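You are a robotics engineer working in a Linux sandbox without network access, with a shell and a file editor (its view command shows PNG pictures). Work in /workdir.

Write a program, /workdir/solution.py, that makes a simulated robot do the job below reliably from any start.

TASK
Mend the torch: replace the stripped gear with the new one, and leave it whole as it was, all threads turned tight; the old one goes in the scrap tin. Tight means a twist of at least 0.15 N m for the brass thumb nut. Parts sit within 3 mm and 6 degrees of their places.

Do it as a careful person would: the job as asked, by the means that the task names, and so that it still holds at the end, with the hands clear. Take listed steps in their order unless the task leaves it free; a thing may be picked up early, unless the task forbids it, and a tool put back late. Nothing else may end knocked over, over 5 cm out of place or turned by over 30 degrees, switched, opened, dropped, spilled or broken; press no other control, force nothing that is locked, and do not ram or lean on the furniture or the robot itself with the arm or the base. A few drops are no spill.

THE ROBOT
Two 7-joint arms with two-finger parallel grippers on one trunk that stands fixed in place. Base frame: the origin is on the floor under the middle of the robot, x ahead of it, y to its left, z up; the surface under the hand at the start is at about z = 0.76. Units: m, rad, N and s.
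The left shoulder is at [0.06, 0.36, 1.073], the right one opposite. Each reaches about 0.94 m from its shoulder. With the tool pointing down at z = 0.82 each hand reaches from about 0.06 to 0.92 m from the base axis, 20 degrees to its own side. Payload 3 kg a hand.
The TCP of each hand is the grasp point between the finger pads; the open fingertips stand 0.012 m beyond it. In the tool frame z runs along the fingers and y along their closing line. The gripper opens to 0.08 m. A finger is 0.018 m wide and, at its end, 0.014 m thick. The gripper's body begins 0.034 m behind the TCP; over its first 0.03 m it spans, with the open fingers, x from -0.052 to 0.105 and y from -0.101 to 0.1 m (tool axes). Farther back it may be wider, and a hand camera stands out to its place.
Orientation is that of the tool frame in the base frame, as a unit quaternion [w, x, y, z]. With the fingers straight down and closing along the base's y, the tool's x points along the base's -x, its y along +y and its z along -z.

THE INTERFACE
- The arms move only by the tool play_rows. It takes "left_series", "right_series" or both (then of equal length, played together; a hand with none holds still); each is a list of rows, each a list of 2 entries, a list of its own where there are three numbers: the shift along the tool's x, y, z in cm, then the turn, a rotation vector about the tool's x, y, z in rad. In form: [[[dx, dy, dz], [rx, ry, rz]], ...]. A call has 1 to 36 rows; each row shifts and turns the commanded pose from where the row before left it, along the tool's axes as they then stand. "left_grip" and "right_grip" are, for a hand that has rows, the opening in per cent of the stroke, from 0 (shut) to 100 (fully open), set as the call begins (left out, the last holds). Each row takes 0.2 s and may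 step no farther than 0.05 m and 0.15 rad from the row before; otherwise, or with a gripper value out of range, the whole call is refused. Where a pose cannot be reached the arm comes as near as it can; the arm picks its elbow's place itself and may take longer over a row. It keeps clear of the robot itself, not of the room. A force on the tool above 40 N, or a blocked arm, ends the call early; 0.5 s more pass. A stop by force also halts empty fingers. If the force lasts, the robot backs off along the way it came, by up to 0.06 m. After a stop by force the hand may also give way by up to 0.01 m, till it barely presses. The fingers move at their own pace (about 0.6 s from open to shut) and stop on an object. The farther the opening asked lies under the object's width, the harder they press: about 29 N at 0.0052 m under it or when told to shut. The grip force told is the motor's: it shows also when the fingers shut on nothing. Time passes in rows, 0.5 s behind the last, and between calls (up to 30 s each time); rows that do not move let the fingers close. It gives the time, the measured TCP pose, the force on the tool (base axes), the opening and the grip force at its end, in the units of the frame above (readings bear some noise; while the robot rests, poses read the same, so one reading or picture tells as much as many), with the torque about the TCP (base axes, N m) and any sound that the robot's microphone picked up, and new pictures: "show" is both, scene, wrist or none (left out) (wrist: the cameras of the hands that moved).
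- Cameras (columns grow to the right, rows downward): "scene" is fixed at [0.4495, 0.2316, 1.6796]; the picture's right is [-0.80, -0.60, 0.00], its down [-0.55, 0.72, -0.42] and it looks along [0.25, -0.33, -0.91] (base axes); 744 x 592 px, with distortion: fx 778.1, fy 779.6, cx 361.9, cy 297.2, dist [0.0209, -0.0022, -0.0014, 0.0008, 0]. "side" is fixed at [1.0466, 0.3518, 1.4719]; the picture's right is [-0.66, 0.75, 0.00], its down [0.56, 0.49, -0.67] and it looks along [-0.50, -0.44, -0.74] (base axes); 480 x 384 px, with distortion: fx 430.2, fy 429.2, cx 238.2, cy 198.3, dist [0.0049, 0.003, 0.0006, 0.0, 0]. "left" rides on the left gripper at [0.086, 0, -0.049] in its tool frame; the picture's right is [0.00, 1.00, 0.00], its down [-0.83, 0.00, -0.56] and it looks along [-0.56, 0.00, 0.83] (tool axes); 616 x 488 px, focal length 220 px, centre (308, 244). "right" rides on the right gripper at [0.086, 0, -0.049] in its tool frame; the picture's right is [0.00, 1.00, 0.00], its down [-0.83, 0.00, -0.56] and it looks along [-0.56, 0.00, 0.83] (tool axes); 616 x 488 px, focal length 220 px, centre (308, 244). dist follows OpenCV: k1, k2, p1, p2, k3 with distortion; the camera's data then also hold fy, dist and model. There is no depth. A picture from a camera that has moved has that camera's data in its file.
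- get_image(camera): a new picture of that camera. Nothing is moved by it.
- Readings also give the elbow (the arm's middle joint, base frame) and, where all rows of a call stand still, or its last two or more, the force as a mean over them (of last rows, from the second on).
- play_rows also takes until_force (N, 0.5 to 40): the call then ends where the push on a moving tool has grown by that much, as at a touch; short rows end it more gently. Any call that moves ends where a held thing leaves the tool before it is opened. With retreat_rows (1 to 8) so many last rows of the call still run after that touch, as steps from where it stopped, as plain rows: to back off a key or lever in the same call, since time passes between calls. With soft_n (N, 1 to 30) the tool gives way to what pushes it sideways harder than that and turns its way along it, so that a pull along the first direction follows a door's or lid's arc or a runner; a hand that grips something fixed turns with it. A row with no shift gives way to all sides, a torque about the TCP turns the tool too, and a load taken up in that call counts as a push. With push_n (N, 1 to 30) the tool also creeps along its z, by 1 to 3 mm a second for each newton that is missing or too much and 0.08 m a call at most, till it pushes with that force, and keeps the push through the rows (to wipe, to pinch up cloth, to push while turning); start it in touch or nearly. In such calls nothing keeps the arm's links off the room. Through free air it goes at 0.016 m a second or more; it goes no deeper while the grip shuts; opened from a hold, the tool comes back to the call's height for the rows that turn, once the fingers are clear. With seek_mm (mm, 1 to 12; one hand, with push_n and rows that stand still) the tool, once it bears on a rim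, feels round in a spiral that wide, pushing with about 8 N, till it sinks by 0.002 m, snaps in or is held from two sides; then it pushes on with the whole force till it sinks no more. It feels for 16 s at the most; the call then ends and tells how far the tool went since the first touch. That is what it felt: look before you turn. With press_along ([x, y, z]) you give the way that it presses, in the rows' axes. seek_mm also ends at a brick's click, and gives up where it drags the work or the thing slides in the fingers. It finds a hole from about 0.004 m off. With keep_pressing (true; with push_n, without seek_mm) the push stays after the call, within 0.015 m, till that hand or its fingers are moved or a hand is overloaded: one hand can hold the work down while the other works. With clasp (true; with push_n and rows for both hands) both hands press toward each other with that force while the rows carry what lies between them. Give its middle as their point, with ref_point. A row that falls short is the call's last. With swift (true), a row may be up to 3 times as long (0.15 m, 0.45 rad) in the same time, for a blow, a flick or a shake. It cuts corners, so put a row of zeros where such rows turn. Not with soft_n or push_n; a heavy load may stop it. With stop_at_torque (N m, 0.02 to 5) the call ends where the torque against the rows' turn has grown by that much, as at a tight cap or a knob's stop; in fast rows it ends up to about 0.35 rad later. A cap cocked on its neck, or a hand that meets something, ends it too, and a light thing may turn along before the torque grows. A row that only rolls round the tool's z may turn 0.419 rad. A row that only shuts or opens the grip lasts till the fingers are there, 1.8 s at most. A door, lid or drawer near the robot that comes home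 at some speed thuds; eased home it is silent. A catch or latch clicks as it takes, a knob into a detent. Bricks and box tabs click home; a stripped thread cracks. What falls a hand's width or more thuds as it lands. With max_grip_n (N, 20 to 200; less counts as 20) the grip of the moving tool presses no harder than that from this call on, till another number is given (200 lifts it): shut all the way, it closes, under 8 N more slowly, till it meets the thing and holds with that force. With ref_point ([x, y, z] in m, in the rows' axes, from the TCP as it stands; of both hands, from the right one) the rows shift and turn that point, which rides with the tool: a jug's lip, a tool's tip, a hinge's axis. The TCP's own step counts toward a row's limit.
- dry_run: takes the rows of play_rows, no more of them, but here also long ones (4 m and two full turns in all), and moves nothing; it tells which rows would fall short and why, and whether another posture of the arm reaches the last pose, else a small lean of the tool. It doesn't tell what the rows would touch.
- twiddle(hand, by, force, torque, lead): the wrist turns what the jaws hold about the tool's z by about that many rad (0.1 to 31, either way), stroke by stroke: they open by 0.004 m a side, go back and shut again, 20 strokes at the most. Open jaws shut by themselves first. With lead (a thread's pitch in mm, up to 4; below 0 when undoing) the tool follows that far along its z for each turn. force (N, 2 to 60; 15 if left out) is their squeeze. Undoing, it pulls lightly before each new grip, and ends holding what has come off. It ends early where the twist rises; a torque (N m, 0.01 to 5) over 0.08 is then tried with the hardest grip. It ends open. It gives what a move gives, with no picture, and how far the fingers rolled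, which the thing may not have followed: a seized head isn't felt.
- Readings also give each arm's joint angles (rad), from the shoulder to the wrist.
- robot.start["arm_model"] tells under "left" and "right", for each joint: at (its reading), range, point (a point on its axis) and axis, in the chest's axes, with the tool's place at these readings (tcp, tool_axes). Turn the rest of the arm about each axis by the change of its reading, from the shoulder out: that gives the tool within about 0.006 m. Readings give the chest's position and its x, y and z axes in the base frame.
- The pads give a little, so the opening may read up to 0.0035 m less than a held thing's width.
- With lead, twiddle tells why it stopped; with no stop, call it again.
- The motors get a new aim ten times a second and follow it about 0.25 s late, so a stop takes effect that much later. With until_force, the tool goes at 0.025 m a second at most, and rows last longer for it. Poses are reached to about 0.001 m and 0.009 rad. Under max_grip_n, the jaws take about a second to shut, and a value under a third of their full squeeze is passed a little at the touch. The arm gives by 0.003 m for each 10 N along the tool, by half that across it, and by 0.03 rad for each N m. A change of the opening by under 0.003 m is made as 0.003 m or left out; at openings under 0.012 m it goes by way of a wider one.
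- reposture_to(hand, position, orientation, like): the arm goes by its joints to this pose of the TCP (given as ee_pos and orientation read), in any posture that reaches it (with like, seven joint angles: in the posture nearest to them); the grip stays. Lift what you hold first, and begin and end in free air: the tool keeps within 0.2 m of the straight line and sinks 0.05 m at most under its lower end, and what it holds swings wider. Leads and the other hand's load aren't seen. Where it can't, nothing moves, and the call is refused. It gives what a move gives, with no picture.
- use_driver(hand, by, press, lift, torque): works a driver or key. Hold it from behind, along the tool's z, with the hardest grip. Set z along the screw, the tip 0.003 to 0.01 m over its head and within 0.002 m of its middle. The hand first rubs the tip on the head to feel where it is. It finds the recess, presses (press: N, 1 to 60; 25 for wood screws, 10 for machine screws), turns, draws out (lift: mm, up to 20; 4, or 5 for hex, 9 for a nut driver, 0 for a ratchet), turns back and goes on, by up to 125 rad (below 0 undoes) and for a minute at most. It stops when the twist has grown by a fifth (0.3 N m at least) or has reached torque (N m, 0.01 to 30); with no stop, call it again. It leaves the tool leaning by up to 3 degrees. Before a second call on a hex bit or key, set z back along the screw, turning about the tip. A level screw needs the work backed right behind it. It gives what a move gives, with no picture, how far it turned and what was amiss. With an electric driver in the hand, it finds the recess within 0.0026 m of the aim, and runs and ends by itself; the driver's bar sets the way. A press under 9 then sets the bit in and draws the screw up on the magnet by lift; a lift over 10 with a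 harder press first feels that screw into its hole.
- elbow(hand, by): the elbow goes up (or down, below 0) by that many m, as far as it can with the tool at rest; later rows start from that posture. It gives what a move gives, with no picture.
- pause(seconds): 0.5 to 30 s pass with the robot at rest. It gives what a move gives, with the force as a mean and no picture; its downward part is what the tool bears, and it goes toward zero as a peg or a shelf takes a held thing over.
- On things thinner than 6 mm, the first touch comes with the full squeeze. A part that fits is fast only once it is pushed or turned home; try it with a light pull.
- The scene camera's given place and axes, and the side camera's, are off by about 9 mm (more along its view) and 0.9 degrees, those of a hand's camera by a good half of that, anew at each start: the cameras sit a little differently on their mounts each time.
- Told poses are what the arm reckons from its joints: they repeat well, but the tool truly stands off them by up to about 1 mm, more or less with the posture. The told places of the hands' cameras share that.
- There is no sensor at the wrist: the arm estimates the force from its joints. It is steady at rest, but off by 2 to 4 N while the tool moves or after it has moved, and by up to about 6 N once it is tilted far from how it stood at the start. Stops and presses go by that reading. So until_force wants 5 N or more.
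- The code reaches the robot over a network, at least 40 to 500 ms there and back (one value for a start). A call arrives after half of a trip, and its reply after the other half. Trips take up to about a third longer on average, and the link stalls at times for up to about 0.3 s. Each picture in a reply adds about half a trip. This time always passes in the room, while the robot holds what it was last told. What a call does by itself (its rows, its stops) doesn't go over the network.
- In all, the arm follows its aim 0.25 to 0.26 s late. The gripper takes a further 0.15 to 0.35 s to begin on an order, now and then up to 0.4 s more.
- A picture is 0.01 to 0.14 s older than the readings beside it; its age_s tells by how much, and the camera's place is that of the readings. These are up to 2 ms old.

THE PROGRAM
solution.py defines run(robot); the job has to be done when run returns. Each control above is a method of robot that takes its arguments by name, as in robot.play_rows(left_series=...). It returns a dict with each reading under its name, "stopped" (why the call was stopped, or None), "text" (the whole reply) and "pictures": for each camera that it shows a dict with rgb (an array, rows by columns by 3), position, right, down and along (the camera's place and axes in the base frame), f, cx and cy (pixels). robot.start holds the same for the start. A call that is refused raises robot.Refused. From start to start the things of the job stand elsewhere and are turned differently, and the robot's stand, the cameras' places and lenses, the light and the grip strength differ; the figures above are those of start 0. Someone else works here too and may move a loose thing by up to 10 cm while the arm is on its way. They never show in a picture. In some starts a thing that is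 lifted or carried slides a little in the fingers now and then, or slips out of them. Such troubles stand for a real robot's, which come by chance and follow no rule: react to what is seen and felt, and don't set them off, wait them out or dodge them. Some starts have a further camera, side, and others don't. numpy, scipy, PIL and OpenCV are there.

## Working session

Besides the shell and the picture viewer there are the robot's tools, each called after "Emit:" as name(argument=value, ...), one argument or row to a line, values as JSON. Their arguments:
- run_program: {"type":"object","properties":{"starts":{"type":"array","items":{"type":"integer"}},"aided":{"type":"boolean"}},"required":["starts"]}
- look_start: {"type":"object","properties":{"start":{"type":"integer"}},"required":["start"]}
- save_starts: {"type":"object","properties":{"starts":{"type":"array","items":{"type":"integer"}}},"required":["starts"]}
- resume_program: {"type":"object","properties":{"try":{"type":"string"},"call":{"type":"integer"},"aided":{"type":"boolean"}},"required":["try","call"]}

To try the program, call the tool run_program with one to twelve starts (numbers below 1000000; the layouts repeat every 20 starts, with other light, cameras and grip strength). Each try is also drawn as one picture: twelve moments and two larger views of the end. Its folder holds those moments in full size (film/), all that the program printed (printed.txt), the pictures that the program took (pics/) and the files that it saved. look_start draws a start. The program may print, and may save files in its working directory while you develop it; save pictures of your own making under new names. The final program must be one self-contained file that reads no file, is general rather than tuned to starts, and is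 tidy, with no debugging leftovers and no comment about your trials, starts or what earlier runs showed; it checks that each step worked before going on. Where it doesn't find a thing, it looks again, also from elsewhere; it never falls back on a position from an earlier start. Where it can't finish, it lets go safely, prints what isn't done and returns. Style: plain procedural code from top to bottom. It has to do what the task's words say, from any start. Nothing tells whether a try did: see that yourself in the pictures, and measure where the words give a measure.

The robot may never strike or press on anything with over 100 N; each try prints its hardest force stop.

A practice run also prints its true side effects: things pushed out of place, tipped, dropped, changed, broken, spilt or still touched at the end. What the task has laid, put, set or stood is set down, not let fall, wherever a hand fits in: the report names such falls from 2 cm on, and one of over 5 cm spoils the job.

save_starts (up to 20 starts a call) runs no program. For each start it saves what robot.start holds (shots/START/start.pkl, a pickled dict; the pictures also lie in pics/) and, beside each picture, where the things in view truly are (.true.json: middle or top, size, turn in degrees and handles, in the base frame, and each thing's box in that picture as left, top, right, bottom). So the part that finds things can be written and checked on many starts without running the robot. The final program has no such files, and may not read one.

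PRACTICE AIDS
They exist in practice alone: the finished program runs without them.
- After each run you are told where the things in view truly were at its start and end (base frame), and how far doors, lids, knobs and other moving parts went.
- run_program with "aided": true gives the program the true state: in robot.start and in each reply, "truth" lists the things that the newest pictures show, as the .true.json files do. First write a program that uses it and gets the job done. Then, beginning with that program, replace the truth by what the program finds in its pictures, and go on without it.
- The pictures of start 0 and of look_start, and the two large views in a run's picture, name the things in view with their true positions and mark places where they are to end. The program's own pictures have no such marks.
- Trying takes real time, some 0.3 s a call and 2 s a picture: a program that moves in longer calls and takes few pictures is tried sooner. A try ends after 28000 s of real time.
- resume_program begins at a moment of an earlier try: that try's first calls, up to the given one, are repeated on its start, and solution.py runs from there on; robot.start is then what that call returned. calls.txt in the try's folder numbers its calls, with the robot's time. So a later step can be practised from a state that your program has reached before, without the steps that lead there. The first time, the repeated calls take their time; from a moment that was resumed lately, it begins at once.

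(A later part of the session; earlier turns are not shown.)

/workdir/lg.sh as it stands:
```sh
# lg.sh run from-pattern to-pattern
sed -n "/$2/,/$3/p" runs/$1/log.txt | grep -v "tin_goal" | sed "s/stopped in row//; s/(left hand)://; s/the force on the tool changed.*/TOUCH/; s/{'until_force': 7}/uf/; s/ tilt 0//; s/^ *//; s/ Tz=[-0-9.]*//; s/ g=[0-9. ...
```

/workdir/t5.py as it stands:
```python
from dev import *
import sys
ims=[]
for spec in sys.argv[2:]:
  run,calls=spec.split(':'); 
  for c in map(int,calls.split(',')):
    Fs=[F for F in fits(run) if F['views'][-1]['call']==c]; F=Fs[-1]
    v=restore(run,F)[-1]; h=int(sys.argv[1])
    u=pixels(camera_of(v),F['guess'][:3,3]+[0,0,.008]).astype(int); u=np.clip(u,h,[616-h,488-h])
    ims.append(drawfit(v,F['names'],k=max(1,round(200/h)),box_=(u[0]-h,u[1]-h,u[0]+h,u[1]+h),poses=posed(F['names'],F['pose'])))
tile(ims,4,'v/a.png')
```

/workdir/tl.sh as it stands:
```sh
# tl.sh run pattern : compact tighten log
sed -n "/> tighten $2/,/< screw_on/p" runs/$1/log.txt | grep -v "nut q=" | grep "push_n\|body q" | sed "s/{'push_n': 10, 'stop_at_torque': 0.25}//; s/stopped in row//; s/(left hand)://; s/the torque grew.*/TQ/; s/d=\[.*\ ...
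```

```bash
cd /workdir && ls runs | tail -30 && ls runs/014_start6 && bash lg.sh 014_start6 "> mount_part bridge" "Not done" 170 | head -70
```

```text
009_start8
010_start14
011_start13
011_start8
012_start0
012_start1
012_start10
012_start11
012_start12
012_start3
012_start4
012_start6
012_start7
012_start9
013_start0
013_start14
013_start8
014_start1
014_start13
014_start14
014_start2
014_start3
014_start4
014_start6
014_start7
014_start8
014_start9
015_start2
015_start20
015_start8
calls.txt
ck1.pkl
ck2.pkl
ck3.pkl
ck4.pkl
ck5.pkl
ck6.pkl
ck7.pkl
ck8.pkl
film
film.png
fits.pkl
log.txt
pics
printed.txt
solution.py
> mount_part bridge
> pick bridge
> grasp left bridge
#211 [486] l n=13 0.022 (629.4 228.2 830.3 y-179.8) F=[-2.4, 0.8, -0.5] w=0.0237 
fit@212 bridge q=1.00 (628.1 228.5 760.2 y-179.9) d=[ 0.7 -0.3 0.2 0.2 1.5 0.5] err [-0.9 0.5 0.2] 0.1
#213 [489] l n=3 (628.6 227.3 809.9 y-179.8) F=[-1.3, 0.6, -1.2] w=0.0237 
#214 [491] l n=8 uf (627.6 229.5 779.3 y179.8) F=[-2.3, 0.0, 0.5] w=0.0237 
#215 [493] l n=1 0 g50 (627.6 229.3 779.4 y179.8) F=[-2.2, 0.1, 0.5] w=0.0111 
< grasp True 8s
> lift left bridge
#216 [494] l n=5 (627.9 229.4 799.2 y179.8) F=[0.2, 0.0, -2.6] w=0.0111 
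look@217 held bridge err [-0.9 -0.3 -0.2] 0.1 w=0.0111
fit@217 bridge q=0.91 (628.9 229.4 779.7 y-180.0) d=[ -0.8 -0.7 -0.1 -0.8 -13.3 -1.9] err [-0.1 0.4 -0.3] 0.0
< lift True 4s
> insert bridge (-23.5 0.0 31.0 y0.0)
#218 [500] l n=15 (703.1 247.5 852.3 y-100.3) F=[-1.3, -0.3, -0.4] w=0.0111 
look@219 held bridge err [-0.7 -0.2 0.5] 0.4 tilt 1 w=0.0111
fit@219 body q=0.84 (698.7 226.0 760.7 y-99.9) d=[-0.2 -0.2 0.7 -2. 1.8 -0.1] err [-0.7 0.6 0.8] 0.1
#220 [502] l n=1 uf (703.5 247.9 852.7 y-100.4) F=[-1.7, -0.7, -0.4] w=0.0111 
look@221 held bridge err [-0.3 0.4 0.3] -0.1 tilt 1 w=0.0111
fit@221 body q=0.82 (699.2 226.0 760.4 y-99.9) d=[-0.1 0.5 -0.3 0.6 0.5 0.3] err [-0.2 0.6 0.5] 0.1
fit@221 bridge q=0.97 (703.7 249.4 833.3 y-100.2) d=[-0.1 0. 0. 2. 7.4 -2.2] err [-0.3 0.4 0.3] -0.2 tilt 1
#222 [506] l n=7 uf (703.4 247.6 825.1 y-100.0) F=[-0.6, 0.4, -0.4] w=0.0111 
look@223 held bridge err [-0.9 0.1 0.6] 0.2 w=0.0111
fit@223 body q=0.86 (698.7 225.3 760.0 y-99.9) d=[ 0.7 -0.3 -0.5 -0.5 -5.3 -0.1] err [-0.6 -0.1 -0.1] 0.1
fit@223 bridge q=0.99 (703.1 249.1 805.6 y-99.7) d=[ 0. -0. 0. 1.3 -2.2 0.5] err [-0.9 0.1 0.6] 0.3
#224 [508] l n=1 uf (702.9 246.3 824.0 y-100.0) F=[-0.7, 0.1, 0.3] w=0.0111 
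#225 [510] l n=5 uf (702.6 246.9 809.9 y-100.0) F=[-3.3, 2.2, 3.9] w=0.0111 
< insert True 21s
#226 [512] l n=1 0.022 (702.4 247.6 809.3 y-100.3) F=[-2.8, -1.2, 2.1] w=0.0208 
#227 [514] l n=5 (702.4 247.9 857.9 y-100.4) F=[-0.8, -2.1, -0.8] w=0.0221 
fit@228 body q=0.52 (694.8 218.9 761.0 y-97.5) d=[ 7. -2.8 1. -0.4 -2. 41.8] err [0.3 1.6 0.8] -0.5
fit@228 bridge q=0.97 (697.8 244.5 795.0 y-89.2) d=[ 5.1 -3.9 4.9 103.8 -217.4 199.8] err [ 0.8 -2.5 9. ] -0.2 tilt 17
> pick bridge
> grasp left bridge
#229 [517] l n=4 0.022 (702.5 247.7 859.7 y-99.9) F=[-0.3, -0.2, -1.1] w=0.0221 
fit@230 body q=0.73 (694.4 217.6 760.7 y-97.5) d=[ 8.3 -2.9 0.7 -1.7 0.6 40.7] err [-0. 0.4 0.7] -0.5
#231 [520] l n=3 (697.9 241.2 840.0 y-98.0) F=[-2.3, -0.8, 0.7] w=0.0221 
#232 [522] l n=8 uf (697.5 241.1 814.4 y-97.5) F=[-3.7, -3.2, 6.7] w=0.0217 
#233 [523] l n=1 0.022 (697.6 241.2 814.4 y-97.5) F=[-3.2, -3.1, 6.3] w=0.0217 
#234 [525] l n=5 (697.7 241.7 860.6 y-97.5) F=[-1.3, 0.4, -0.9] w=0.0221 
< grasp False 11s
> grasp left bridge
#235 [526] l n=4 0.022 (696.9 240.4 860.5 y-98.0) F=[-1.4, -0.8, -0.8] w=0.0221 
fit@236 body q=0.74 (694.4 217.6 760.8 y-97.4) d=[ 0. -0. 0.8 -0.2 1.3 2.1] err [-0.1 0.3 0.9] -0.4
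#237 [529] l n=3 (697.6 241.2 840.9 y-97.5) F=[-0.2, -0.6, -0.2] w=0.0221 
#238 [532] l n=8 uf (697.3 240.9 815.1 y-97.5) F=[0.5, 0.0, 1.2] w=0.0221 STOP: 8 TOUCH
#239 [533] l n=1 0.022 (697.3 240.9 815.0 y-97.5) F=[0.8, -0.3, 1.5] w=0.0221 
#240 [535] l n=5 (696.7 241.5 864.0 y-97.5) F=[-0.9, 0.4, 0.0] w=0.0221 
< grasp False 10s
> grasp left bridge
#241 [537] l n=4 0.022 (697.2 241.4 860.6 y-98.0) F=[-1.8, -0.7, -0.2] w=0.0221 
fit@242 body q=0.71 (694.7 217.3 761.0 y-97.4) d=[ 0.3 0.4 1. -0.2 0.7 1.3] err [-0.8 0.1 1. ] -0.4
#243 [539] l n=3 (698.0 240.6 840.9 y-97.5) F=[-1.4, 0.1, 0.0] w=0.0221 
#244 [542] l n=8 uf (698.0 241.1 814.4 y-97.4) F=[-2.1, 1.2, 5.7] w=0.0219 
#245 [543] l n=1 0.022 (698.0 241.1 814.4 y-97.4) F=[-2.0, 1.2, 5.4] w=0.0219 
#246 [545] l n=5 (697.3 240.5 860.3 y-97.5) F=[0.1, 0.1, -1.1] w=0.0221 
< grasp False 9s
> grasp left bridge
#247 [546] l n=4 0.022 (697.7 240.8 860.5 y-97.5) F=[-0.4, 0.5, -0.8] w=0.0221 
fit@248 body q=0.71 (694.8 217.3 761.2 y-97.4) d=[-0. 0.1 1.2 -0.9 1.2 -0.5] err [-0.7 0.1 1.3] -0.4
#249 [549] l n=3 (697.9 241.0 841.0 y-98.0) F=[-2.3, -0.3, 0.5] w=0.0221 
#250 [552] l n=8 uf (699.2 240.5 815.3 y-97.5) F=[-1.1, 0.2, 1.0] w=0.0222 STOP: 8 TOUCH
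#251 [553] l n=1 0.022 (697.9 240.9 814.9 y-97.5) F=[0.6, 0.9, 2.0] w=0.0222 
#252 [555] l n=5 (697.9 241.2 864.2 y-97.5) F=[-1.3, 0.0, -1.3] w=0.0221 
< grasp False 10s
> grasp left bridge
#253 [557] l n=4 0.022 (697.8 241.0 861.4 y-97.5) F=[-1.7, 0.2, 0.8] w=0.0221 
fit@254 body q=0.69 (695.2 217.4 760.9 y-97.3) d=[-0.1 0.4 0.9 0.1 2.1 0.7] err [-0.3 0.2 1. ] -0.3
#255 [560] l n=3 (697.9 240.6 840.9 y-97.5) F=[-1.9, 0.7, 0.0] w=0.0221 
```

View /workdir/start0/pics/000_scene.png

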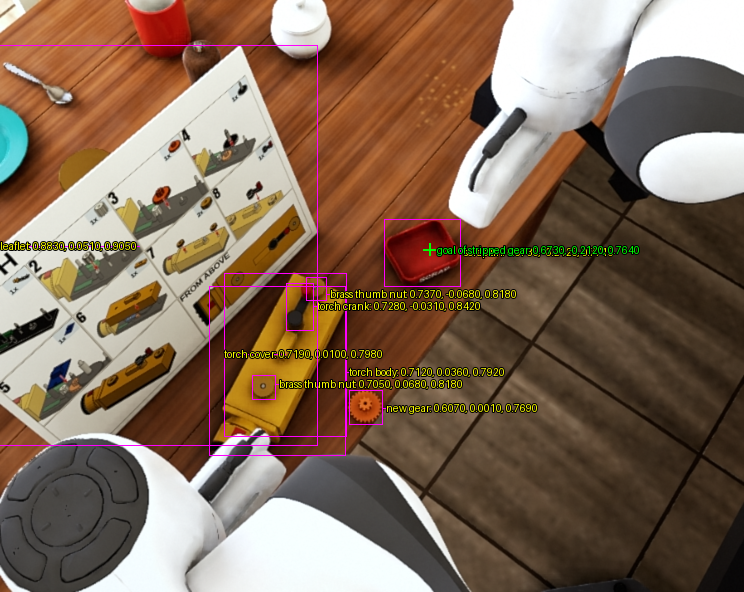

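```bash
cd /workdir && python3 t5.py 110 014_start6:221,223,228,230 && for s in 4 8 9 2 7 13 14 3; do echo == $s; bash lg.sh 014_start$s "> insert bridge" "< mount_part" 150 | tail -8; done
```

```text
== 4
#264 [597] l n=1 uf (639.6 63.0 826.3 y-86.8) F=[-1.8, -0.3, 0.2] w=0.0109 
#265 [599] l n=5 uf (640.1 62.5 812.1 y-86.8) F=[-1.9, 0.5, 4.4] w=0.0109 
< insert True 16s
#266 [600] l n=1 0.022 (640.1 62.5 812.3 y-86.8) F=[-1.2, 0.0, 0.5] w=0.0216 
#267 [602] l n=5 (639.8 62.1 859.7 y-86.8) F=[-1.7, 0.4, -1.7] w=0.0218 
fit@268 body q=0.93 (640.8 39.2 760.1 y-86.9) d=[ 0.3 -0. 0.5 0.1 -3.5 0.9] err [-0.7 -0.9 0.1] 0.1
fit@268 bridge q=0.95 (640.2 61.6 790.3 y-86.6) d=[ 1.2 0. -1. -1.4 24.9 0. ] err [ 0.2 -1.4 -0.7] 0.4
< mount_part None 84s
== 8
#243 [508] l n=1 uf (705.5 297.8 826.5 y-84.6) F=[1.1, 0.9, -0.3] w=0.0107 
#244 [510] l n=5 uf (705.7 297.9 812.1 y-84.6) F=[0.9, 1.1, 1.1] w=0.0107 STOP: 5 TOUCH
< insert True 14s
#245 [511] l n=1 0.022 (705.7 297.9 812.0 y-84.6) F=[1.1, 1.1, 1.1] w=0.0216 
#246 [513] l n=5 (705.6 297.8 862.2 y-84.6) F=[1.8, 1.8, -1.6] w=0.0216 
fit@247 body q=0.85 (707.3 274.8 760.6 y-84.6) d=[ 0. 0.1 0.6 -1. -0.7 0.7] err [-1.2 -0.3 0.5] 0.4
fit@247 bridge q=0.95 (705.5 297.8 790.6 y-84.7) d=[ 0.6 -0.2 -0.4 1.5 1.4 -2.3] err [-0.5 -1.2 -0.4] 0.3
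< mount_part None 75s
== 9
#261 [527] l n=1 uf (754.4 139.2 825.8 y-91.5) F=[-0.6, 1.4, 0.4] w=0.0109 
#262 [529] l n=5 uf (755.0 138.8 812.0 y-91.1) F=[-0.9, 0.6, 1.0] w=0.0109 STOP: 5 TOUCH
< insert True 15s
#263 [530] l n=1 0.022 (755.0 138.8 812.1 y-91.0) F=[-1.1, 0.6, 1.2] w=0.0218 
#264 [532] l n=5 (755.2 139.2 861.4 y-91.0) F=[0.3, -0.1, -1.2] w=0.0218 
fit@265 body q=0.91 (754.6 114.5 759.9 y-91.0) d=[ 0.2 0.4 0.1 -0.2 0.9 3.4] err [ 0.1 -1.5 -0.4] 0.0
fit@265 bridge q=0.90 (755.5 137.0 790.0 y-91.0) d=[ 1.1 0.2 -0.8 -0.1 44.9 -5. ] err [ 0.5 -2. -1. ] 0.0
< mount_part None 77s
== 2
#237 [493] l n=1 uf (647.0 187.6 824.0 y-112.8) F=[0.7, 0.2, -0.3] w=0.011 
#238 [495] l n=5 uf (647.8 188.2 810.1 y-112.8) F=[1.1, 0.3, 0.6] w=0.011 STOP: 5 TOUCH
< insert True 18s
#239 [496] l n=1 0.022 (647.7 188.2 810.0 y-112.8) F=[0.6, 0.4, 0.3] w=0.0209 
#240 [497] l n=5 (647.5 188.4 860.1 y-112.8) F=[0.0, 1.5, -0.9] w=0.022 
fit@241 body q=0.90 (631.9 161.5 760.4 y-110.8) d=[ 7.6 -4.1 0.3 -0.5 -2.5 35.8] err [-0.5 -0.3 0.2] 0.2
fit@241 bridge q=0.96 (640.2 183.4 790.8 y-110.4) d=[ 0.4 -0. -0.2 7.9 2.7 7.6] err [ 0.2 -0.6 -0.2] -0.4
< mount_part None 36s
== 7
#222 [448] l n=1 uf (656.1 312.5 825.0 y-105.0) F=[-1.1, 0.7, -0.8] w=0.0113 
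#223 [450] l n=5 uf (656.6 311.3 810.7 y-104.8) F=[-0.2, -0.1, 3.2] w=0.0113 
< insert True 21s
#224 [451] l n=1 0.022 (656.0 311.5 810.0 y-104.8) F=[-0.4, 0.1, 3.1] w=0.0212 
#225 [452] l n=5 (655.8 311.7 858.4 y-104.8) F=[-0.2, -0.4, -1.1] w=0.0223 
fit@226 body q=0.81 (649.2 285.7 761.0 y-104.8) d=[ 4. 0.5 1. 1.8 3.2 -0. ] err [ 0.2 -0.2 1. ] 0.2
fit@226 bridge q=0.90 (655.3 306.7 790.6 y-104.7) d=[ 1.2 0.2 -0.4 -2. 32.3 1. ] err [-0.7 -1.3 -0.4] 0.3
< mount_part None 40s
== 13
#223 [464] l n=1 uf (627.8 162.5 823.6 y-102.2) F=[-0.1, -1.0, -0.6] w=0.0111 
#224 [466] l n=5 uf (628.8 162.8 809.7 y-102.1) F=[-0.1, -0.4, -1.1] w=0.0111 STOP: 5 TOUCH
< insert True 22s
#225 [467] l n=1 0.022 (627.5 162.6 809.5 y-102.1) F=[-0.8, 0.6, -1.0] w=0.0208 
#226 [469] l n=5 (627.6 163.2 859.7 y-102.1) F=[-0.4, 0.5, -2.3] w=0.0221 
fit@227 body q=0.84 (622.7 132.5 760.7 y-102.1) d=[ 7.5 1.5 0.6 1.2 0.6 -0.7] err [-0.6 0.9 0.5] -0.1
fit@227 bridge q=0.97 (627.2 154.7 790.7 y-102.3) d=[ 0.8 0.1 -0.4 -0.2 24.3 -3.6] err [ 0.2 -0.3 -0.3] -0.3
< mount_part None 43s
== 14
#235 [490] l n=1 uf (781.1 263.8 829.4 y-86.9) F=[-1.2, 0.1, 0.2] w=0.0108 
#236 [491] l n=5 uf (781.4 264.3 815.0 y-86.8) F=[0.3, 0.1, 3.5] w=0.0108 
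< insert True 18s
#237 [493] l n=1 0.022 (781.2 264.3 814.9 y-86.8) F=[-0.3, 0.3, 1.0] w=0.0216 
#238 [494] l n=5 (780.7 264.0 863.1 y-86.8) F=[-0.4, 0.5, 0.3] w=0.0216 
fit@239 body q=0.90 (782.5 241.4 760.2 y-86.5) d=[0.2 0.3 0.3 0.3 1.7 1.8] err [-0.2 0.3 0.2] 0.5
fit@239 bridge q=0.93 (781.6 264.6 790.8 y-86.9) d=[ 0.3 0.2 -0.1 -2.1 27.5 -6.9] err [ 0.6 -0.4 -0.2] 0.1
< mount_part None 35s
== 3
#223 [516] l n=1 uf (635.0 169.5 824.4 y-99.9) F=[-0.2, 0.6, -0.4] w=0.011 
#224 [518] l n=5 uf (634.9 169.7 810.1 y-99.9) F=[0.0, 2.6, 3.0] w=0.011 
< insert True 17s
#225 [520] l n=1 0.022 (634.9 169.7 810.0 y-99.8) F=[-1.1, 2.5, -0.5] w=0.021 
#226 [522] l n=5 (633.9 169.3 857.7 y-100.1) F=[-1.7, 1.0, -0.1] w=0.0221 
fit@227 body q=0.84 (631.1 143.5 760.3 y-100.4) d=[ 3.7 1.3 0.1 0.7 -1.2 -10.7] err [-1. -0.9 0.1] -0.4
fit@227 bridge q=0.93 (635.7 165.8 790.5 y-100.7) d=[ 1.8 0. -0.1 -7.1 38.7 -7.4] err [-0.3 -1.2 -0.5] -0.7
< mount_part None 36s
```

View /workdir/v/a.png

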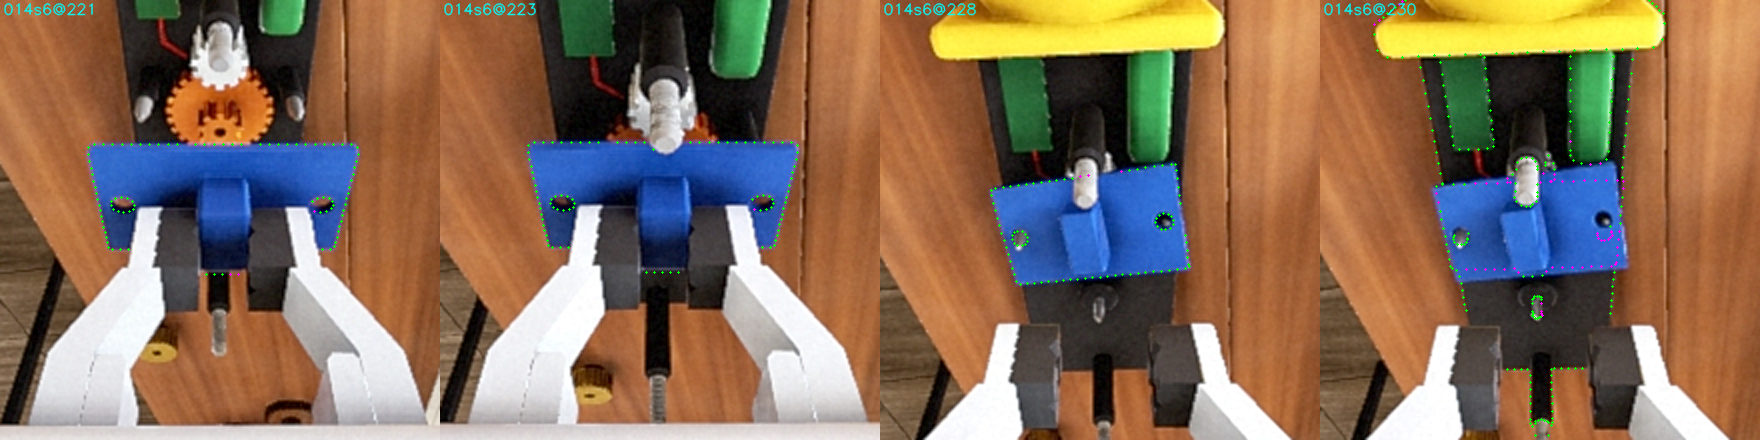

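```bash
cd /workdir && cut -c1-150 runs/015_start8/exp.txt | head -120
```

```text
head nut
clock: 88.2
left_ee_pos: [0.708, 0.3513, 0.8279]
left_orientation: [-0.001, -0.677, 0.736, -0.001]
left_ft_force: [-2.2, 1.3, 7.3]
left_mean force: [-1.3, 1.43, 5.66]
left_ft_torque: [-0.15, 0.01, 0.05]
left_grip_width: 0.0235
left_grasp_force: 40.3
left_joint angles: [0.215, 0.646, -0.216, 1.819, 0.206, 0.7, 1.37]
left_elbow: [0.312, 0.323, 1.2771]
right_ee_pos: [0.4487, -0.4501, 1.03]
right_orientation: [0.0, 0.0, 1.0, 0.0]
right_ft_force: [-1.9, 1.4, 1.0]
right_mean force: [-1.8, 1.37, 0.94]
right_ft_torque: [-0.22, -0.13, -0.08]
right_grip_width: 0.03
right_grasp_force: 0.0
right_joint angles: [0.218, -0.442, -0.435, 2.597, -0.222, 0.962, -0.052]
right_elbow: [0.0009, -0.4088, 1.3911]
left joints allow a turn about the tool's z of: [5.76, -1.047]
chest position: [-0.0, -0.0002, 1.073]
chest axes: [[1.0, 0.0, 0.0002], [0.0, 1.0, 0.0001], [-0.0002, -0.0001, 1.0]]
P6 start   hand   85.17 z 827.8 Fz   6.0 Tz  0.04 w 23.5 g 40 torch -87.38 nut (-87.0, 0.818)  
 0.15      hand   81.25 z 827.8 Fz   7.5 Tz  0.04 w 23.5 g 40 torch -87.67 nut (-91.0, 0.818)  
 0.11      hand   77.18 z 827.6 Fz   5.8 Tz  0.08 w 23.5 g 40 torch -88.78 nut (-96.0, 0.818)  
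 0.16      hand   73.10 z 827.7 Fz   7.8 Tz  0.11 w 23.5 g 40 torch -91.09 nut (-100.0, 0.818)  
pause      hand   73.17 z 827.7 Fz   7.4 Tz  0.07 w 23.5 g 40 torch -91.09 nut (-100.0, 0.818)  
open       hand   73.17 z 827.7 Fz  -0.4 Tz  0.01 w 32.5 g 0 torch -91.09 nut (-100.0, 0.818)  
pause      hand   73.17 z 827.7 Fz  -0.5 Tz  0.02 w 32.5 g 0 torch -91.09 nut (-100.0, 0.818)  
P12 start  hand   84.67 z 828.2 Fz  11.0 Tz -0.09 w 23.3 g 40 torch -91.06 nut (-99.0, 0.818)  
 0.04      hand   81.14 z 827.7 Fz  12.4 Tz  0.03 w 23.1 g 40 torch -91.27 nut (-99.0, 0.818)  
 0.14      hand   77.19 z 827.5 Fz  12.9 Tz  0.12 w 23.1 g 40 torch -91.35 nut (-101.0, 0.818)  
 0.15      hand   73.47 z 827.4 Fz  11.7 Tz  0.12 w 23.1 g 40 torch -91.61 nut (-104.0, 0.818)  
 0.22      hand   69.30 z 826.9 Fz  11.6 Tz  0.19 w 23.3 g 39 torch -93.18 nut (-107.0, 0.818)  
 0.27      hand   65.22 z 826.6 Fz  11.7 Tz  0.18 w 23.3 g 40 torch -95.09 nut (-110.0, 0.818)  
pause      hand   65.09 z 826.6 Fz  11.9 Tz  0.15 w 23.3 g 40 torch -95.09 nut (-110.0, 0.818)  
open       hand   65.35 z 826.7 Fz   0.3 Tz  0.01 w 32.3 g 0 torch -95.09 nut (-110.0, 0.818)  
pause      hand   65.35 z 826.6 Fz   0.1 Tz  0.02 w 32.3 g 0 torch -95.09 nut (-110.0, 0.818)  
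P18 start  hand   85.10 z 827.8 Fz  18.2 Tz  0.06 w 23.9 g 40 torch -95.23 nut (-110.0, 0.818)  
-0.06      hand   80.85 z 826.2 Fz  18.1 Tz -0.05 w 23.9 g 40 torch -95.23 nut (-110.0, 0.818)  
-0.03      hand   76.97 z 824.9 Fz  16.8 Tz -0.04 w 23.5 g 40 torch -95.22 nut (-110.0, 0.818)  
 0.01      hand   72.79 z 825.0 Fz  17.9 Tz -0.08 w 23.1 g 40 torch -95.20 nut (-110.0, 0.818)  
 0.07      hand   69.21 z 824.7 Fz  18.3 Tz  0.16 w 23.1 g 40 torch -95.38 nut (-110.0, 0.818)  
 0.20      hand   65.29 z 825.0 Fz  15.5 Tz  0.14 w 23.1 g 40 torch -95.48 nut (-112.0, 0.818)  
 0.30      hand   61.42 z 824.8 Fz  16.0 Tz  0.20 w 23.1 g 40 torch -96.16 nut (-115.0, 0.818)  
 0.28      hand   57.51 z 824.8 Fz  16.8 Tz  0.22 w 23.3 g 40 torch -97.30 nut (-117.0, 0.818)  
 0.27      hand   53.15 z 825.0 Fz  18.0 Tz  0.13 w 23.7 g 40 torch -97.07 nut (-118.0, 0.818)  
 0.37      hand   49.38 z 824.6 Fz  17.9 Tz  0.28 w 23.7 g 40 torch -97.10 nut (-119.0, 0.818)  
 0.42      hand   45.19 z 824.9 Fz  17.8 Tz  0.36 w 23.9 g 40 torch -97.43 nut (-119.0, 0.818)  
 0.25      hand   40.97 z 824.8 Fz  18.1 Tz  0.24 w 23.9 g 39 torch -97.45 nut (-119.0, 0.818)  
 0.14      hand   36.85 z 825.1 Fz  17.8 Tz  0.10 w 23.9 g 40 torch -97.50 nut (-119.0, 0.818)  
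pause      hand   36.73 z 824.8 Fz  17.7 Tz  0.13 w 23.9 g 40 torch -97.50 nut (-119.0, 0.818)  
open       hand   36.73 z 824.3 Fz  -0.3 Tz -0.01 w 31.9 g 0 torch -97.50 nut (-119.0, 0.818)  
pause      hand   36.73 z 824.3 Fz  -0.4 Tz -0.01 w 31.9 g 0 torch -97.50 nut (-119.0, 0.818)  
P26 start  hand   85.76 z 824.8 Fz  26.1 Tz  0.04 w 23.7 g 40 torch -97.88 nut (-120.0, 0.818)  
 0.12      hand   81.58 z 824.5 Fz  23.3 Tz  0.07 w 23.9 g 40 torch -98.10 nut (-120.0, 0.818)  
 0.11      hand   77.69 z 824.9 Fz  25.2 Tz  0.01 w 23.9 g 40 torch -98.27 nut (-121.0, 0.818)  
 0.11      hand   73.71 z 824.8 Fz  25.6 Tz  0.07 w 23.9 g 40 torch -98.27 nut (-121.0, 0.818)  
 0.04      hand   69.37 z 824.6 Fz  24.2 Tz  0.01 w 23.7 g 40 torch -98.29 nut (-121.0, 0.818)  
-0.06      hand   65.15 z 824.9 Fz  24.7 Tz -0.13 w 23.3 g 40 torch -98.32 nut (-121.0, 0.818)  
 0.03      hand   61.12 z 824.8 Fz  25.2 Tz -0.03 w 23.1 g 40 torch -98.34 nut (-121.0, 0.818)  
 0.21      hand   57.58 z 824.5 Fz  24.3 Tz  0.15 w 23.1 g 40 torch -98.40 nut (-121.0, 0.818)  
 0.38      hand   53.81 z 824.4 Fz  25.1 Tz  0.16 w 23.3 g 40 torch -98.49 nut (-122.0, 0.818)  
 0.11      hand   49.62 z 824.4 Fz  24.2 Tz  0.18 w 23.5 g 40 torch -98.23 nut (-123.0, 0.818)  
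 0.16      hand   45.54 z 824.4 Fz  24.6 Tz  0.13 w 23.9 g 40 torch -98.56 nut (-123.0, 0.818)  
 0.31      hand   41.32 z 824.3 Fz  25.5 Tz  0.14 w 23.9 g 40 torch -98.59 nut (-124.0, 0.818)  
 0.06      hand   37.62 z 824.4 Fz  24.9 Tz  0.02 w 24.1 g 40 torch -98.63 nut (-124.0, 0.818)  
pause      hand   37.46 z 824.6 Fz  25.8 Tz  0.11 w 24.1 g 40 torch -98.63 nut (-124.0, 0.818)  
open       hand   37.46 z 824.4 Fz  -2.0 Tz -0.01 w 32.1 g 0 torch -98.63 nut (-124.0, 0.818)  
pause      hand   37.46 z 824.4 Fz  -1.9 Tz -0.01 w 32.1 g 0 torch -98.63 nut (-124.0, 0.818)  
```

```bash
cd /workdir && bash tl.sh 014_start2 tail | head -30; bash tl.sh 014_start8 head | head -40
```

```text
#277 [557] l n=12   (605.5 88.1 834.3 y155.9) F=[-1.7, -1.4, 9.3] Tz=0.19 w=0.0239 	fit@280 body q=0.86 (634.7 164.1 760.7 y-110.1) err [1.  1.4 1. ] -0.1
#283 [572] l n=12   (607.0 87.6 831.2 y156.0) F=[-0.1, -0.5, -0.5] Tz=0.46 w=0.0232 STOP:  12  TQ	fit@286 body q=0.86 (635.5 163.9 760.7 y-109.5) err [0.5 2.3 1.1] 0.5
#289 [586] l n=12   (609.1 87.4 829.8 y155.6) F=[0.0, -0.3, 9.7] Tz=0.22 w=0.0232 	fit@292 body q=0.83 (636.4 164.3 760.8 y-109.1) err [0.2 1.8 1.2] -0.1
#295 [598] l n=12   (610.5 87.0 831.0 y156.0) F=[-2.7, 0.9, 10.1] Tz=0.25 w=0.0239 	fit@298 body q=0.85 (637.1 164.3 761.0 y-108.8) err [-0.2  2.8  1.4] 0.2
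#301 [610] l n=12   (610.8 86.8 830.4 y155.9) F=[-1.4, 0.8, 7.9] Tz=0.17 w=0.0239 	fit@304 body q=0.84 (637.3 163.7 760.8 y-108.6) err [-0.1  2.3  1.2] 0.4
#307 [622] l n=12   (611.3 86.7 829.2 y156.1) F=[-2.8, -0.1, 9.8] Tz=0.17 w=0.0232 	fit@310 body q=0.82 (638.6 163.3 760.7 y-108.3) err [0.  1.9 1.1] 0.7
#313 [635] l n=12   (613.0 85.8 828.4 y156.0) F=[-3.0, -0.3, 8.6] Tz=0.11 w=0.0239 	fit@316 body q=0.80 (639.2 162.7 760.7 y-108.0) err [0.6 1.4 1.1] 0.0
#319 [649] l n=27   (614.3 85.1 829.1 y-31.8) F=[-0.2, 0.4, 9.3] Tz=0.13 w=0.0239 	fit@322 body q=0.80 (639.5 162.5 760.5 y-107.8) err [0.7 2.2 0.9] 0.2
#325 [664] l n=27   (615.9 84.6 827.2 y-14.8) F=[-0.6, -0.2, -0.6] Tz=0.25 w=0.0232 STOP:  23  TQ	fit@328 body q=0.86 (639.9 161.9 760.6 y-107.6) err [1.  1.7 1. ] 0.4
#331 [677] l n=27   (615.9 84.1 827.9 y-32.0) F=[0.1, 0.0, 9.0] Tz=0.22 w=0.0232 	fit@334 body q=0.82 (639.7 162.1 760.6 y-107.4) err [-0.2  1.8  1. ] 0.6
#337 [689] l n=27   (616.7 83.3 827.8 y-8.9) F=[-0.5, -0.5, 0.3] Tz=0.11 w=0.0239 STOP:  21  TQ	fit@340 body q=0.85 (640.0 161.4 760.6 y-106.8) err [0.8 2.2 1.1] 0.2
#343 [701] l n=27   (618.4 83.1 825.0 y3.8) F=[-0.8, -1.6, 0.3] Tz=0.0 w=0.0236 STOP:  18  TQ	
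#371 [803] l n=6   (730.0 328.8 832.8 y-60.3) F=[-0.9, 3.2, 10.1] Tz=0.01 w=0.0231 	fit@374 body q=0.67 (729.1 268.8 758.7 y-91.5) err [-0.2 -0.2 -1.1] 0.5
#377 [815] l n=11   (731.0 328.3 832.8 y179.5) F=[0.1, 0.4, 9.0] Tz=-0.04 w=0.0231 	fit@380 body q=0.70 (729.1 269.8 760.4 y-91.8) err [-0.1  0.8  0.3] 0.2
#383 [825] l n=5   (732.8 328.5 832.4 y179.9) F=[2.6, -0.7, 10.2] Tz=-0.04 w=0.0231 	fit@386 body q=0.69 (729.4 269.6 760.6 y-92.0) err [-0.7  0.6  0.4] -0.0
#389 [834] l n=5   (733.2 328.4 833.2 y179.7) F=[1.6, -2.7, 8.8] Tz=-0.07 w=0.0231 	fit@392 body q=0.68 (729.3 269.6 760.7 y-92.2) err [-0.7  0.6  0.5] -0.2
#395 [844] l n=5   (733.8 328.9 832.7 y179.8) F=[2.6, -2.3, 9.7] Tz=0.04 w=0.0231 	fit@398 body q=0.72 (729.5 269.7 760.7 y-92.4) err [-0.3  0.6  0.5] -0.4
#401 [854] l n=5   (733.6 328.7 831.7 y179.7) F=[0.5, -1.4, 8.3] Tz=-0.12 w=0.0231 	fit@404 body q=0.66 (730.0 269.8 760.5 y-92.4) err [0.1 0.8 0.2] -0.4
#407 [863] l n=5   (734.7 328.8 831.9 y179.8) F=[1.1, 0.5, 8.8] Tz=-0.11 w=0.0237 	fit@410 body q=0.68 (730.2 270.1 760.4 y-92.6) err [-0.6  0.1  0.1] -0.6
#413 [871] l n=2   (733.4 329.5 831.5 y-42.5) F=[-5.4, -0.3, 11.2] Tz=-0.04 w=0.0239 	fit@416 body q=0.86 (731.1 269.4 759.3 y-92.5) err [-0.7 -0.6 -0.7] 0.5
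#419 [880] l n=4   (735.2 328.4 831.0 y-42.7) F=[-3.0, -0.3, 8.2] Tz=0.07 w=0.0233 	fit@422 body q=0.83 (732.0 269.5 759.3 y-92.8) err [ 0.3 -0.5 -0.6] 0.2
#425 [889] l n=4   (735.7 328.6 831.3 y-43.0) F=[-3.5, 1.6, 7.7] Tz=-0.11 w=0.0237 	fit@428 body q=0.89 (732.4 269.4 759.4 y-92.9) err [-0.2  0.4 -0.5] 0.1
#431 [898] l n=4   (736.8 328.3 830.7 y-37.2) F=[-2.5, -1.1, 8.4] Tz=-0.04 w=0.0239 	fit@434 body q=0.89 (733.1 268.9 759.3 y-93.2) err [-0.4 -0.2 -0.6] -0.2
#437 [907] l n=4   (737.6 327.9 830.4 y-36.9) F=[-0.9, 0.9, 11.5] Tz=-0.02 w=0.0239 	fit@440 body q=0.88 (733.4 269.1 759.2 y-93.4) err [-0.   0.1 -0.7] -0.4
#443 [916] l n=4   (738.7 327.7 830.8 y-37.2) F=[-3.1, -0.4, 10.3] Tz=0.07 w=0.0237 	fit@446 body q=0.88 (734.2 269.2 759.1 y-93.6) err [-0.1  0.2 -0.9] 0.4
#449 [925] l n=4   (739.1 328.4 830.1 y-36.8) F=[-0.4, 0.1, 11.4] Tz=-0.04 w=0.0233 	fit@452 body q=0.88 (734.6 269.1 759.3 y-94.0) err [-0.5  0.  -0.6] 0.0
#455 [934] l n=4   (740.2 327.9 830.1 y-37.0) F=[-4.5, -0.2, 12.7] Tz=-0.07 w=0.0231 	fit@458 body q=0.89 (735.3 269.2 759.1 y-94.2) err [-0.7  0.1 -0.8] -0.2
#461 [942] l n=4   (741.3 327.7 830.2 y-36.7) F=[-1.2, -2.0, 7.9] Tz=-0.18 w=0.0231 	fit@464 body q=0.86 (736.3 268.7 759.2 y-94.6) err [-0.6 -0.4 -0.7] 0.4
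#467 [950] l n=3   (742.0 327.3 829.3 y-31.4) F=[-2.8, 0.0, 10.0] Tz=0.03 w=0.0231 	fit@470 body q=0.89 (736.9 268.5 759.4 y-94.8) err [ 0.2  0.4 -0.5] 0.2
#473 [959] l n=3   (742.8 326.9 829.3 y-31.3) F=[0.5, 0.2, 9.0] Tz=0.01 w=0.0237 	fit@476 body q=0.87 (737.3 268.4 759.2 y-95.0) err [-0.3  0.3 -0.7] 0.0
#479 [967] l n=3   (744.3 327.5 829.1 y-31.1) F=[1.2, 0.5, 10.3] Tz=-0.06 w=0.0239 	fit@482 body q=0.85 (738.4 268.5 759.2 y-95.5) err [-0.   0.4 -0.8] -0.5
#485 [976] l n=3   (744.9 327.0 829.0 y-31.4) F=[-2.8, -2.5, 10.0] Tz=-0.13 w=0.0231 	fit@488 body q=0.87 (738.7 268.3 759.3 y-95.5) err [ 0.3  0.2 -0.6] 0.5
#491 [985] l n=3   (744.8 327.2 828.4 y-31.4) F=[-1.4, -1.2, 6.4] Tz=-0.05 w=0.0233 	fit@494 body q=0.82 (738.8 268.2 759.2 y-95.7) err [-0.5  0.  -0.8] 0.3
#497 [996] l n=17   (746.1 327.7 828.5 y-31.2) F=[-1.9, -0.2, 9.2] Tz=-0.07 w=0.0239 	fit@500 body q=0.86 (739.7 268.3 759.3 y-96.1) err [-0.4  0.1 -0.6] -0.1
#503 [1007] l n=15   (746.8 328.0 828.6 y-25.7) F=[-1.2, 2.0, 9.7] Tz=0.0 w=0.0231 	fit@506 body q=0.85 (739.9 268.8 759.6 y-96.3) err [-0.1 -0.4 -0.3] -0.3
#509 [1017] l n=16   (748.1 327.6 828.2 y-25.8) F=[-3.6, 0.9, 9.0] Tz=-0.05 w=0.0239 	fit@512 body q=0.88 (740.5 268.6 759.5 y-96.6) err [-0.4 -0.5 -0.5] 0.4
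#515 [1030] l n=16   (749.0 326.9 827.6 y-25.9) F=[-0.6, 2.0, 9.1] Tz=0.05 w=0.0231 	fit@518 body q=0.86 (741.4 268.4 759.5 y-96.9) err [-0.3  0.2 -0.5] 0.1
#521 [1041] l n=15   (750.1 326.6 827.8 y-25.5) F=[-3.5, 1.0, 9.8] Tz=-0.15 w=0.0239 	fit@524 body q=0.87 (742.2 268.0 759.2 y-97.2) err [-0.4 -0.2 -0.8] -0.2
#527 [1053] l n=15   (751.3 326.4 826.8 y-25.7) F=[0.8, 3.1, 8.0] Tz=0.05 w=0.0231 	fit@530 body q=0.86 (742.8 268.0 759.3 y-97.5) err [-0.6 -0.2 -0.7] -0.5
#533 [1064] l n=15   (752.1 326.3 827.4 y-25.4) F=[1.2, 2.3, 9.5] Tz=-0.04 w=0.0239 	fit@536 body q=0.85 (743.6 267.7 759.0 y-97.9) err [ 0.3  0.4 -1. ] 0.1
#539 [1072] l n=14   (753.6 326.1 827.9 y19.6) F=[0.7, 1.3, 0.9] Tz=-0.01 w=0.0233 STOP:  3  TQ	fit@542 body q=0.82 (744.3 267.4 759.2 y-98.4) err [ 0.3  0.1 -0.7] -0.4
#545 [1080] l n=12   (754.8 326.3 828.1 y13.0) F=[0.2, 0.4, 0.7] Tz=0.02 w=0.0233 STOP:  3  TQ	
```

```bash
cd /workdir && for s in 2 8 4 13; do echo == $s; sed -n "/> take_nuts_off/,/< take_nuts_off/p" runs/014_start$s/log.txt | grep "body q\|> unscrew" | awk '/unscrew/{print; n=0; if(last)print last; next} {n++; if(n<=2)print; last=$0} END{print last, n}' | sed 's/^ *//; s/d=\[.*\] err/err/'; done; bash lg.sh 014_start2 "> unscrew tail" "< unscrew" 140 | tail -42
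```

```text
== 2
> unscrew head nut
fit@28 body q=0.86 (634.7 165.7 760.1 y-118.6) err [-0.4  0.4  0. ] 0.4 tilt 0
fit@36 body q=0.75 (635.5 165.7 760.4 y-118.4) err [-0.7  0.5  0.3] -0.4 tilt 0
> unscrew tail nut
fit@83 body q=0.86 (638.4 165.3 759.5 y-113.9) err [ 0.3  1.  -0.3] 0.1 tilt 0
fit@93 body q=0.78 (637.2 164.7 759.7 y-113.9) err [-0.9  0.4 -0.2] 0.1 tilt 0
fit@101 body q=0.60 (637.8 164.5 760.2 y-113.4) err [-0.5  1.3  0.2] 0.6 tilt 0
fit@148 body q=0.90 (637.9 168.1 761.3 y-112.8) err [0.3 2.  1.8] 0.2 tilt 0 10
== 8
> unscrew head nut
fit@28 body q=0.88 (710.7 290.1 759.7 y-87.5) err [-1.4 -0.9 -0.3] -0.5 tilt 0
fit@36 body q=0.78 (710.8 289.5 760.0 y-87.5) err [-1.4 -0.5 -0.1] -0.5 tilt 0
> unscrew tail nut
fit@83 body q=0.69 (712.6 290.6 759.4 y-83.9) err [-0.2  0.4 -0.5] 0.1 tilt 0
fit@93 body q=0.83 (712.3 290.2 759.9 y-83.8) err [-0.6  0.  -0.1] 0.2 tilt 0
fit@101 body q=0.72 (712.6 291.0 759.9 y-83.6) err [-0.4 -0.1 -0. ] 0.4 tilt 0
fit@148 body q=0.92 (708.3 290.1 760.6 y-83.7) err [-0.6 -0.1  0.7] 0.3 tilt 0 10
== 4
> unscrew head nut
fit@49 body q=0.84 (642.2 54.5 759.8 y-93.2) err [-1.3 -0.5 -0. ] -0.2 tilt 0
fit@57 body q=0.72 (642.4 53.4 759.6 y-92.9) err [-1.2 -0.6 -0.3] 0.1 tilt 0
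> unscrew tail nut
fit@104 body q=0.85 (640.4 52.3 759.7 y-89.0) err [-0.   0.3 -0.2] 0.0 tilt 0
fit@114 body q=0.83 (640.2 52.3 760.5 y-88.8) err [-0.4  0.3  0.6] 0.2 tilt 0
fit@122 body q=0.68 (640.8 51.9 760.5 y-88.4) err [-0.9 -0.1  0.7] -0.4 tilt 0
fit@169 body q=0.90 (641.1 52.5 760.1 y-88.1) err [0.2 0.5 0.1] -0.1 tilt 0 10
== 13
> unscrew head nut
fit@28 body q=0.88 (627.7 141.4 759.6 y-105.6) err [ 0.   0.4 -0.4] 0.4 tilt 0
fit@36 body q=0.77 (628.3 141.7 759.6 y-105.5) err [-0.5  0.7 -0.5] 0.5 tilt 0
> unscrew tail nut
fit@83 body q=0.75 (629.8 141.2 759.4 y-101.4) err [ 0.1  0.7 -0.5] -0.4 tilt 0
fit@93 body q=0.84 (628.7 141.3 759.6 y-101.4) err [-0.9  0.7 -0.4] -0.4 tilt 0
fit@101 body q=0.69 (629.5 140.9 759.9 y-101.1) err [-0.3  1.4 -0.1] -0.1 tilt 0
fit@148 body q=0.94 (623.5 140.3 760.4 y-101.8) err [0.  1.7 0.6] 0.2 tilt 0 10
fit@119 tail nut q=0.73 (606.8 92.4 813.7 y156.5) d=[-0. 0. -0.2 -3.3 2.4 -0. ] err [-0.2 0.4 -0.3] 
#120 [265] l n=3 (607.4 92.9 831.7 y156.5) F=[0.3, -0.3, 0.1] w=0.0319 
#121 [266] l n=1 0 g50 (607.5 92.8 831.8 y156.5) F=[0.1, -1.0, -0.2] w=0.0239 
#122 [269] l n=12 (606.9 92.4 832.8 y60.2) F=[0.4, 0.5, 2.1] w=0.0239 
#123 [270] l n=1 0.032 (606.9 92.4 831.6 y60.1) F=[1.1, -0.7, 0.2] w=0.0319 
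#124 [273] l n=13 (606.4 91.9 841.9 y155.8) F=[0.8, -0.4, -0.8] w=0.0319 
fit@125 body q=0.67 (638.1 166.2 760.1 y-113.0) d=[-0.7 0.1 0.2 -0.8 0.2 1.8] err [-0.4 1. 0. ] -0.0
fit@125 tail nut q=0.75 (607.3 92.9 814.6 y156.4) d=[-0. -0. -0.2 3.5 -0.1 0. ] err [ 0.3 -0.1 0.6] 
#126 [276] l n=3 (607.7 92.7 831.9 y156.6) F=[1.5, -0.6, 0.3] w=0.0319 
#127 [277] l n=1 0 g50 (607.8 92.6 831.8 y156.6) F=[1.7, -1.0, 0.3] w=0.0232 
#128 [280] l n=12 (607.8 92.7 832.7 y60.2) F=[0.1, -0.4, 1.7] w=0.0232 
#129 [281] l n=1 0.032 (607.7 92.7 831.6 y59.6) F=[1.0, 0.2, -0.2] w=0.0323 
#130 [284] l n=13 (607.6 92.5 842.2 y156.2) F=[-0.6, 0.4, 0.1] w=0.0323 
fit@131 body q=0.67 (638.3 166.7 759.9 y-112.8) d=[-0.6 -0. -0.2 0.1 -0.4 3.8] err [-0.3 0.6 -0.1] 0.2
fit@131 tail nut q=0.78 (607.8 93.4 815.2 y156.6) d=[ 0. -0. -0.2 6.9 1.7 0. ] err [-0.2 0.4 0.2] 
#132 [287] l n=3 (608.1 93.3 832.8 y156.3) F=[-0.3, -0.4, 0.0] w=0.0323 
#133 [288] l n=1 0 g50 (608.1 93.3 832.9 y156.3) F=[-0.1, -0.7, 0.2] w=0.0239 
#134 [291] l n=12 (608.0 93.7 833.7 y60.0) F=[-0.3, 1.6, 1.2] w=0.0239 
#135 [292] l n=1 0.032 (607.9 93.6 832.5 y60.0) F=[0.9, 0.4, -1.6] w=0.0319 
#136 [295] l n=13 (607.8 93.0 842.8 y156.1) F=[-0.7, -0.2, 0.0] w=0.0319 
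fit@137 body q=0.64 (638.2 166.9 760.0 y-112.9) d=[-0.1 -0.2 0.1 0.2 0.6 -1.1] err [-0.3 0.8 0. ] 0.1
fit@137 tail nut q=0.82 (607.6 93.6 816.0 y156.4) d=[-0. -0.1 -0.2 5.4 3. -0. ] err [-0.4 0.6 -0. ] 
#138 [298] l n=3 (608.1 93.8 833.6 y156.2) F=[0.9, 0.1, -0.3] w=0.0319 
#139 [299] l n=1 0 g50 (607.9 93.8 833.6 y156.2) F=[0.7, -0.1, 0.0] w=0.0239 
#140 [302] l n=12 (607.1 93.9 834.3 y59.8) F=[0.8, 1.1, -1.1] w=0.0239 
#141 [303] l n=1 0.032 (607.1 93.8 834.3 y59.9) F=[0.7, 0.7, -1.2] w=0.0319 
#142 [306] l n=13 (607.6 93.9 843.5 y156.0) F=[1.0, 1.2, 0.1] w=0.0319 
fit@143 body q=0.67 (637.3 166.9 760.0 y-113.1) d=[ 0.3 -0.9 -0. -0.1 0.4 -3.3] err [-1.1 0.8 0. ] -0.1
fit@143 tail nut q=0.75 (606.5 93.8 816.7 y156.2) d=[ 0. -0.1 -0.2 9.1 2.1 0. ] err [-0.5 -0.2 -0.3] 
#144 [309] l n=3 (606.4 93.2 834.8 y156.0) F=[0.3, -0.1, -0.2] w=0.0319 
#145 [310] l n=1 0 g50 (606.5 93.1 834.9 y156.0) F=[0.5, -0.3, 0.1] w=0.0232 
#146 [313] l n=12 (606.8 93.5 835.2 y60.1) F=[-1.0, -0.7, 2.5] w=0.0232 
> comes_off tail nut
#147 [314] l n=3 (606.6 93.9 840.0 y60.1) F=[1.6, 0.4, -2.4] w=0.0232 
fit@148 body q=0.90 (637.9 168.1 761.3 y-112.8) d=[-1.3 0.1 1.3 5.8 16.5 5.3] err [0.3 2. 1.8] 0.2
< comes_off True 4s
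> lift left tail nut
#149 [317] l n=7 (606.3 93.5 869.8 y60.0) F=[-0.2, 0.0, -1.7] w=0.0232 
look@150 held tail nut err [ 0.1 -0.2 1.5] w=0.0232
fit@150 tail nut q=0.74 (606.1 92.9 852.3 y60.0) d=[ 0. 0. -0.2 0. 3.1 0. ] err [ 0.1 -0.1 1.3] 
< lift True 4s
< unscrew True 208s
```

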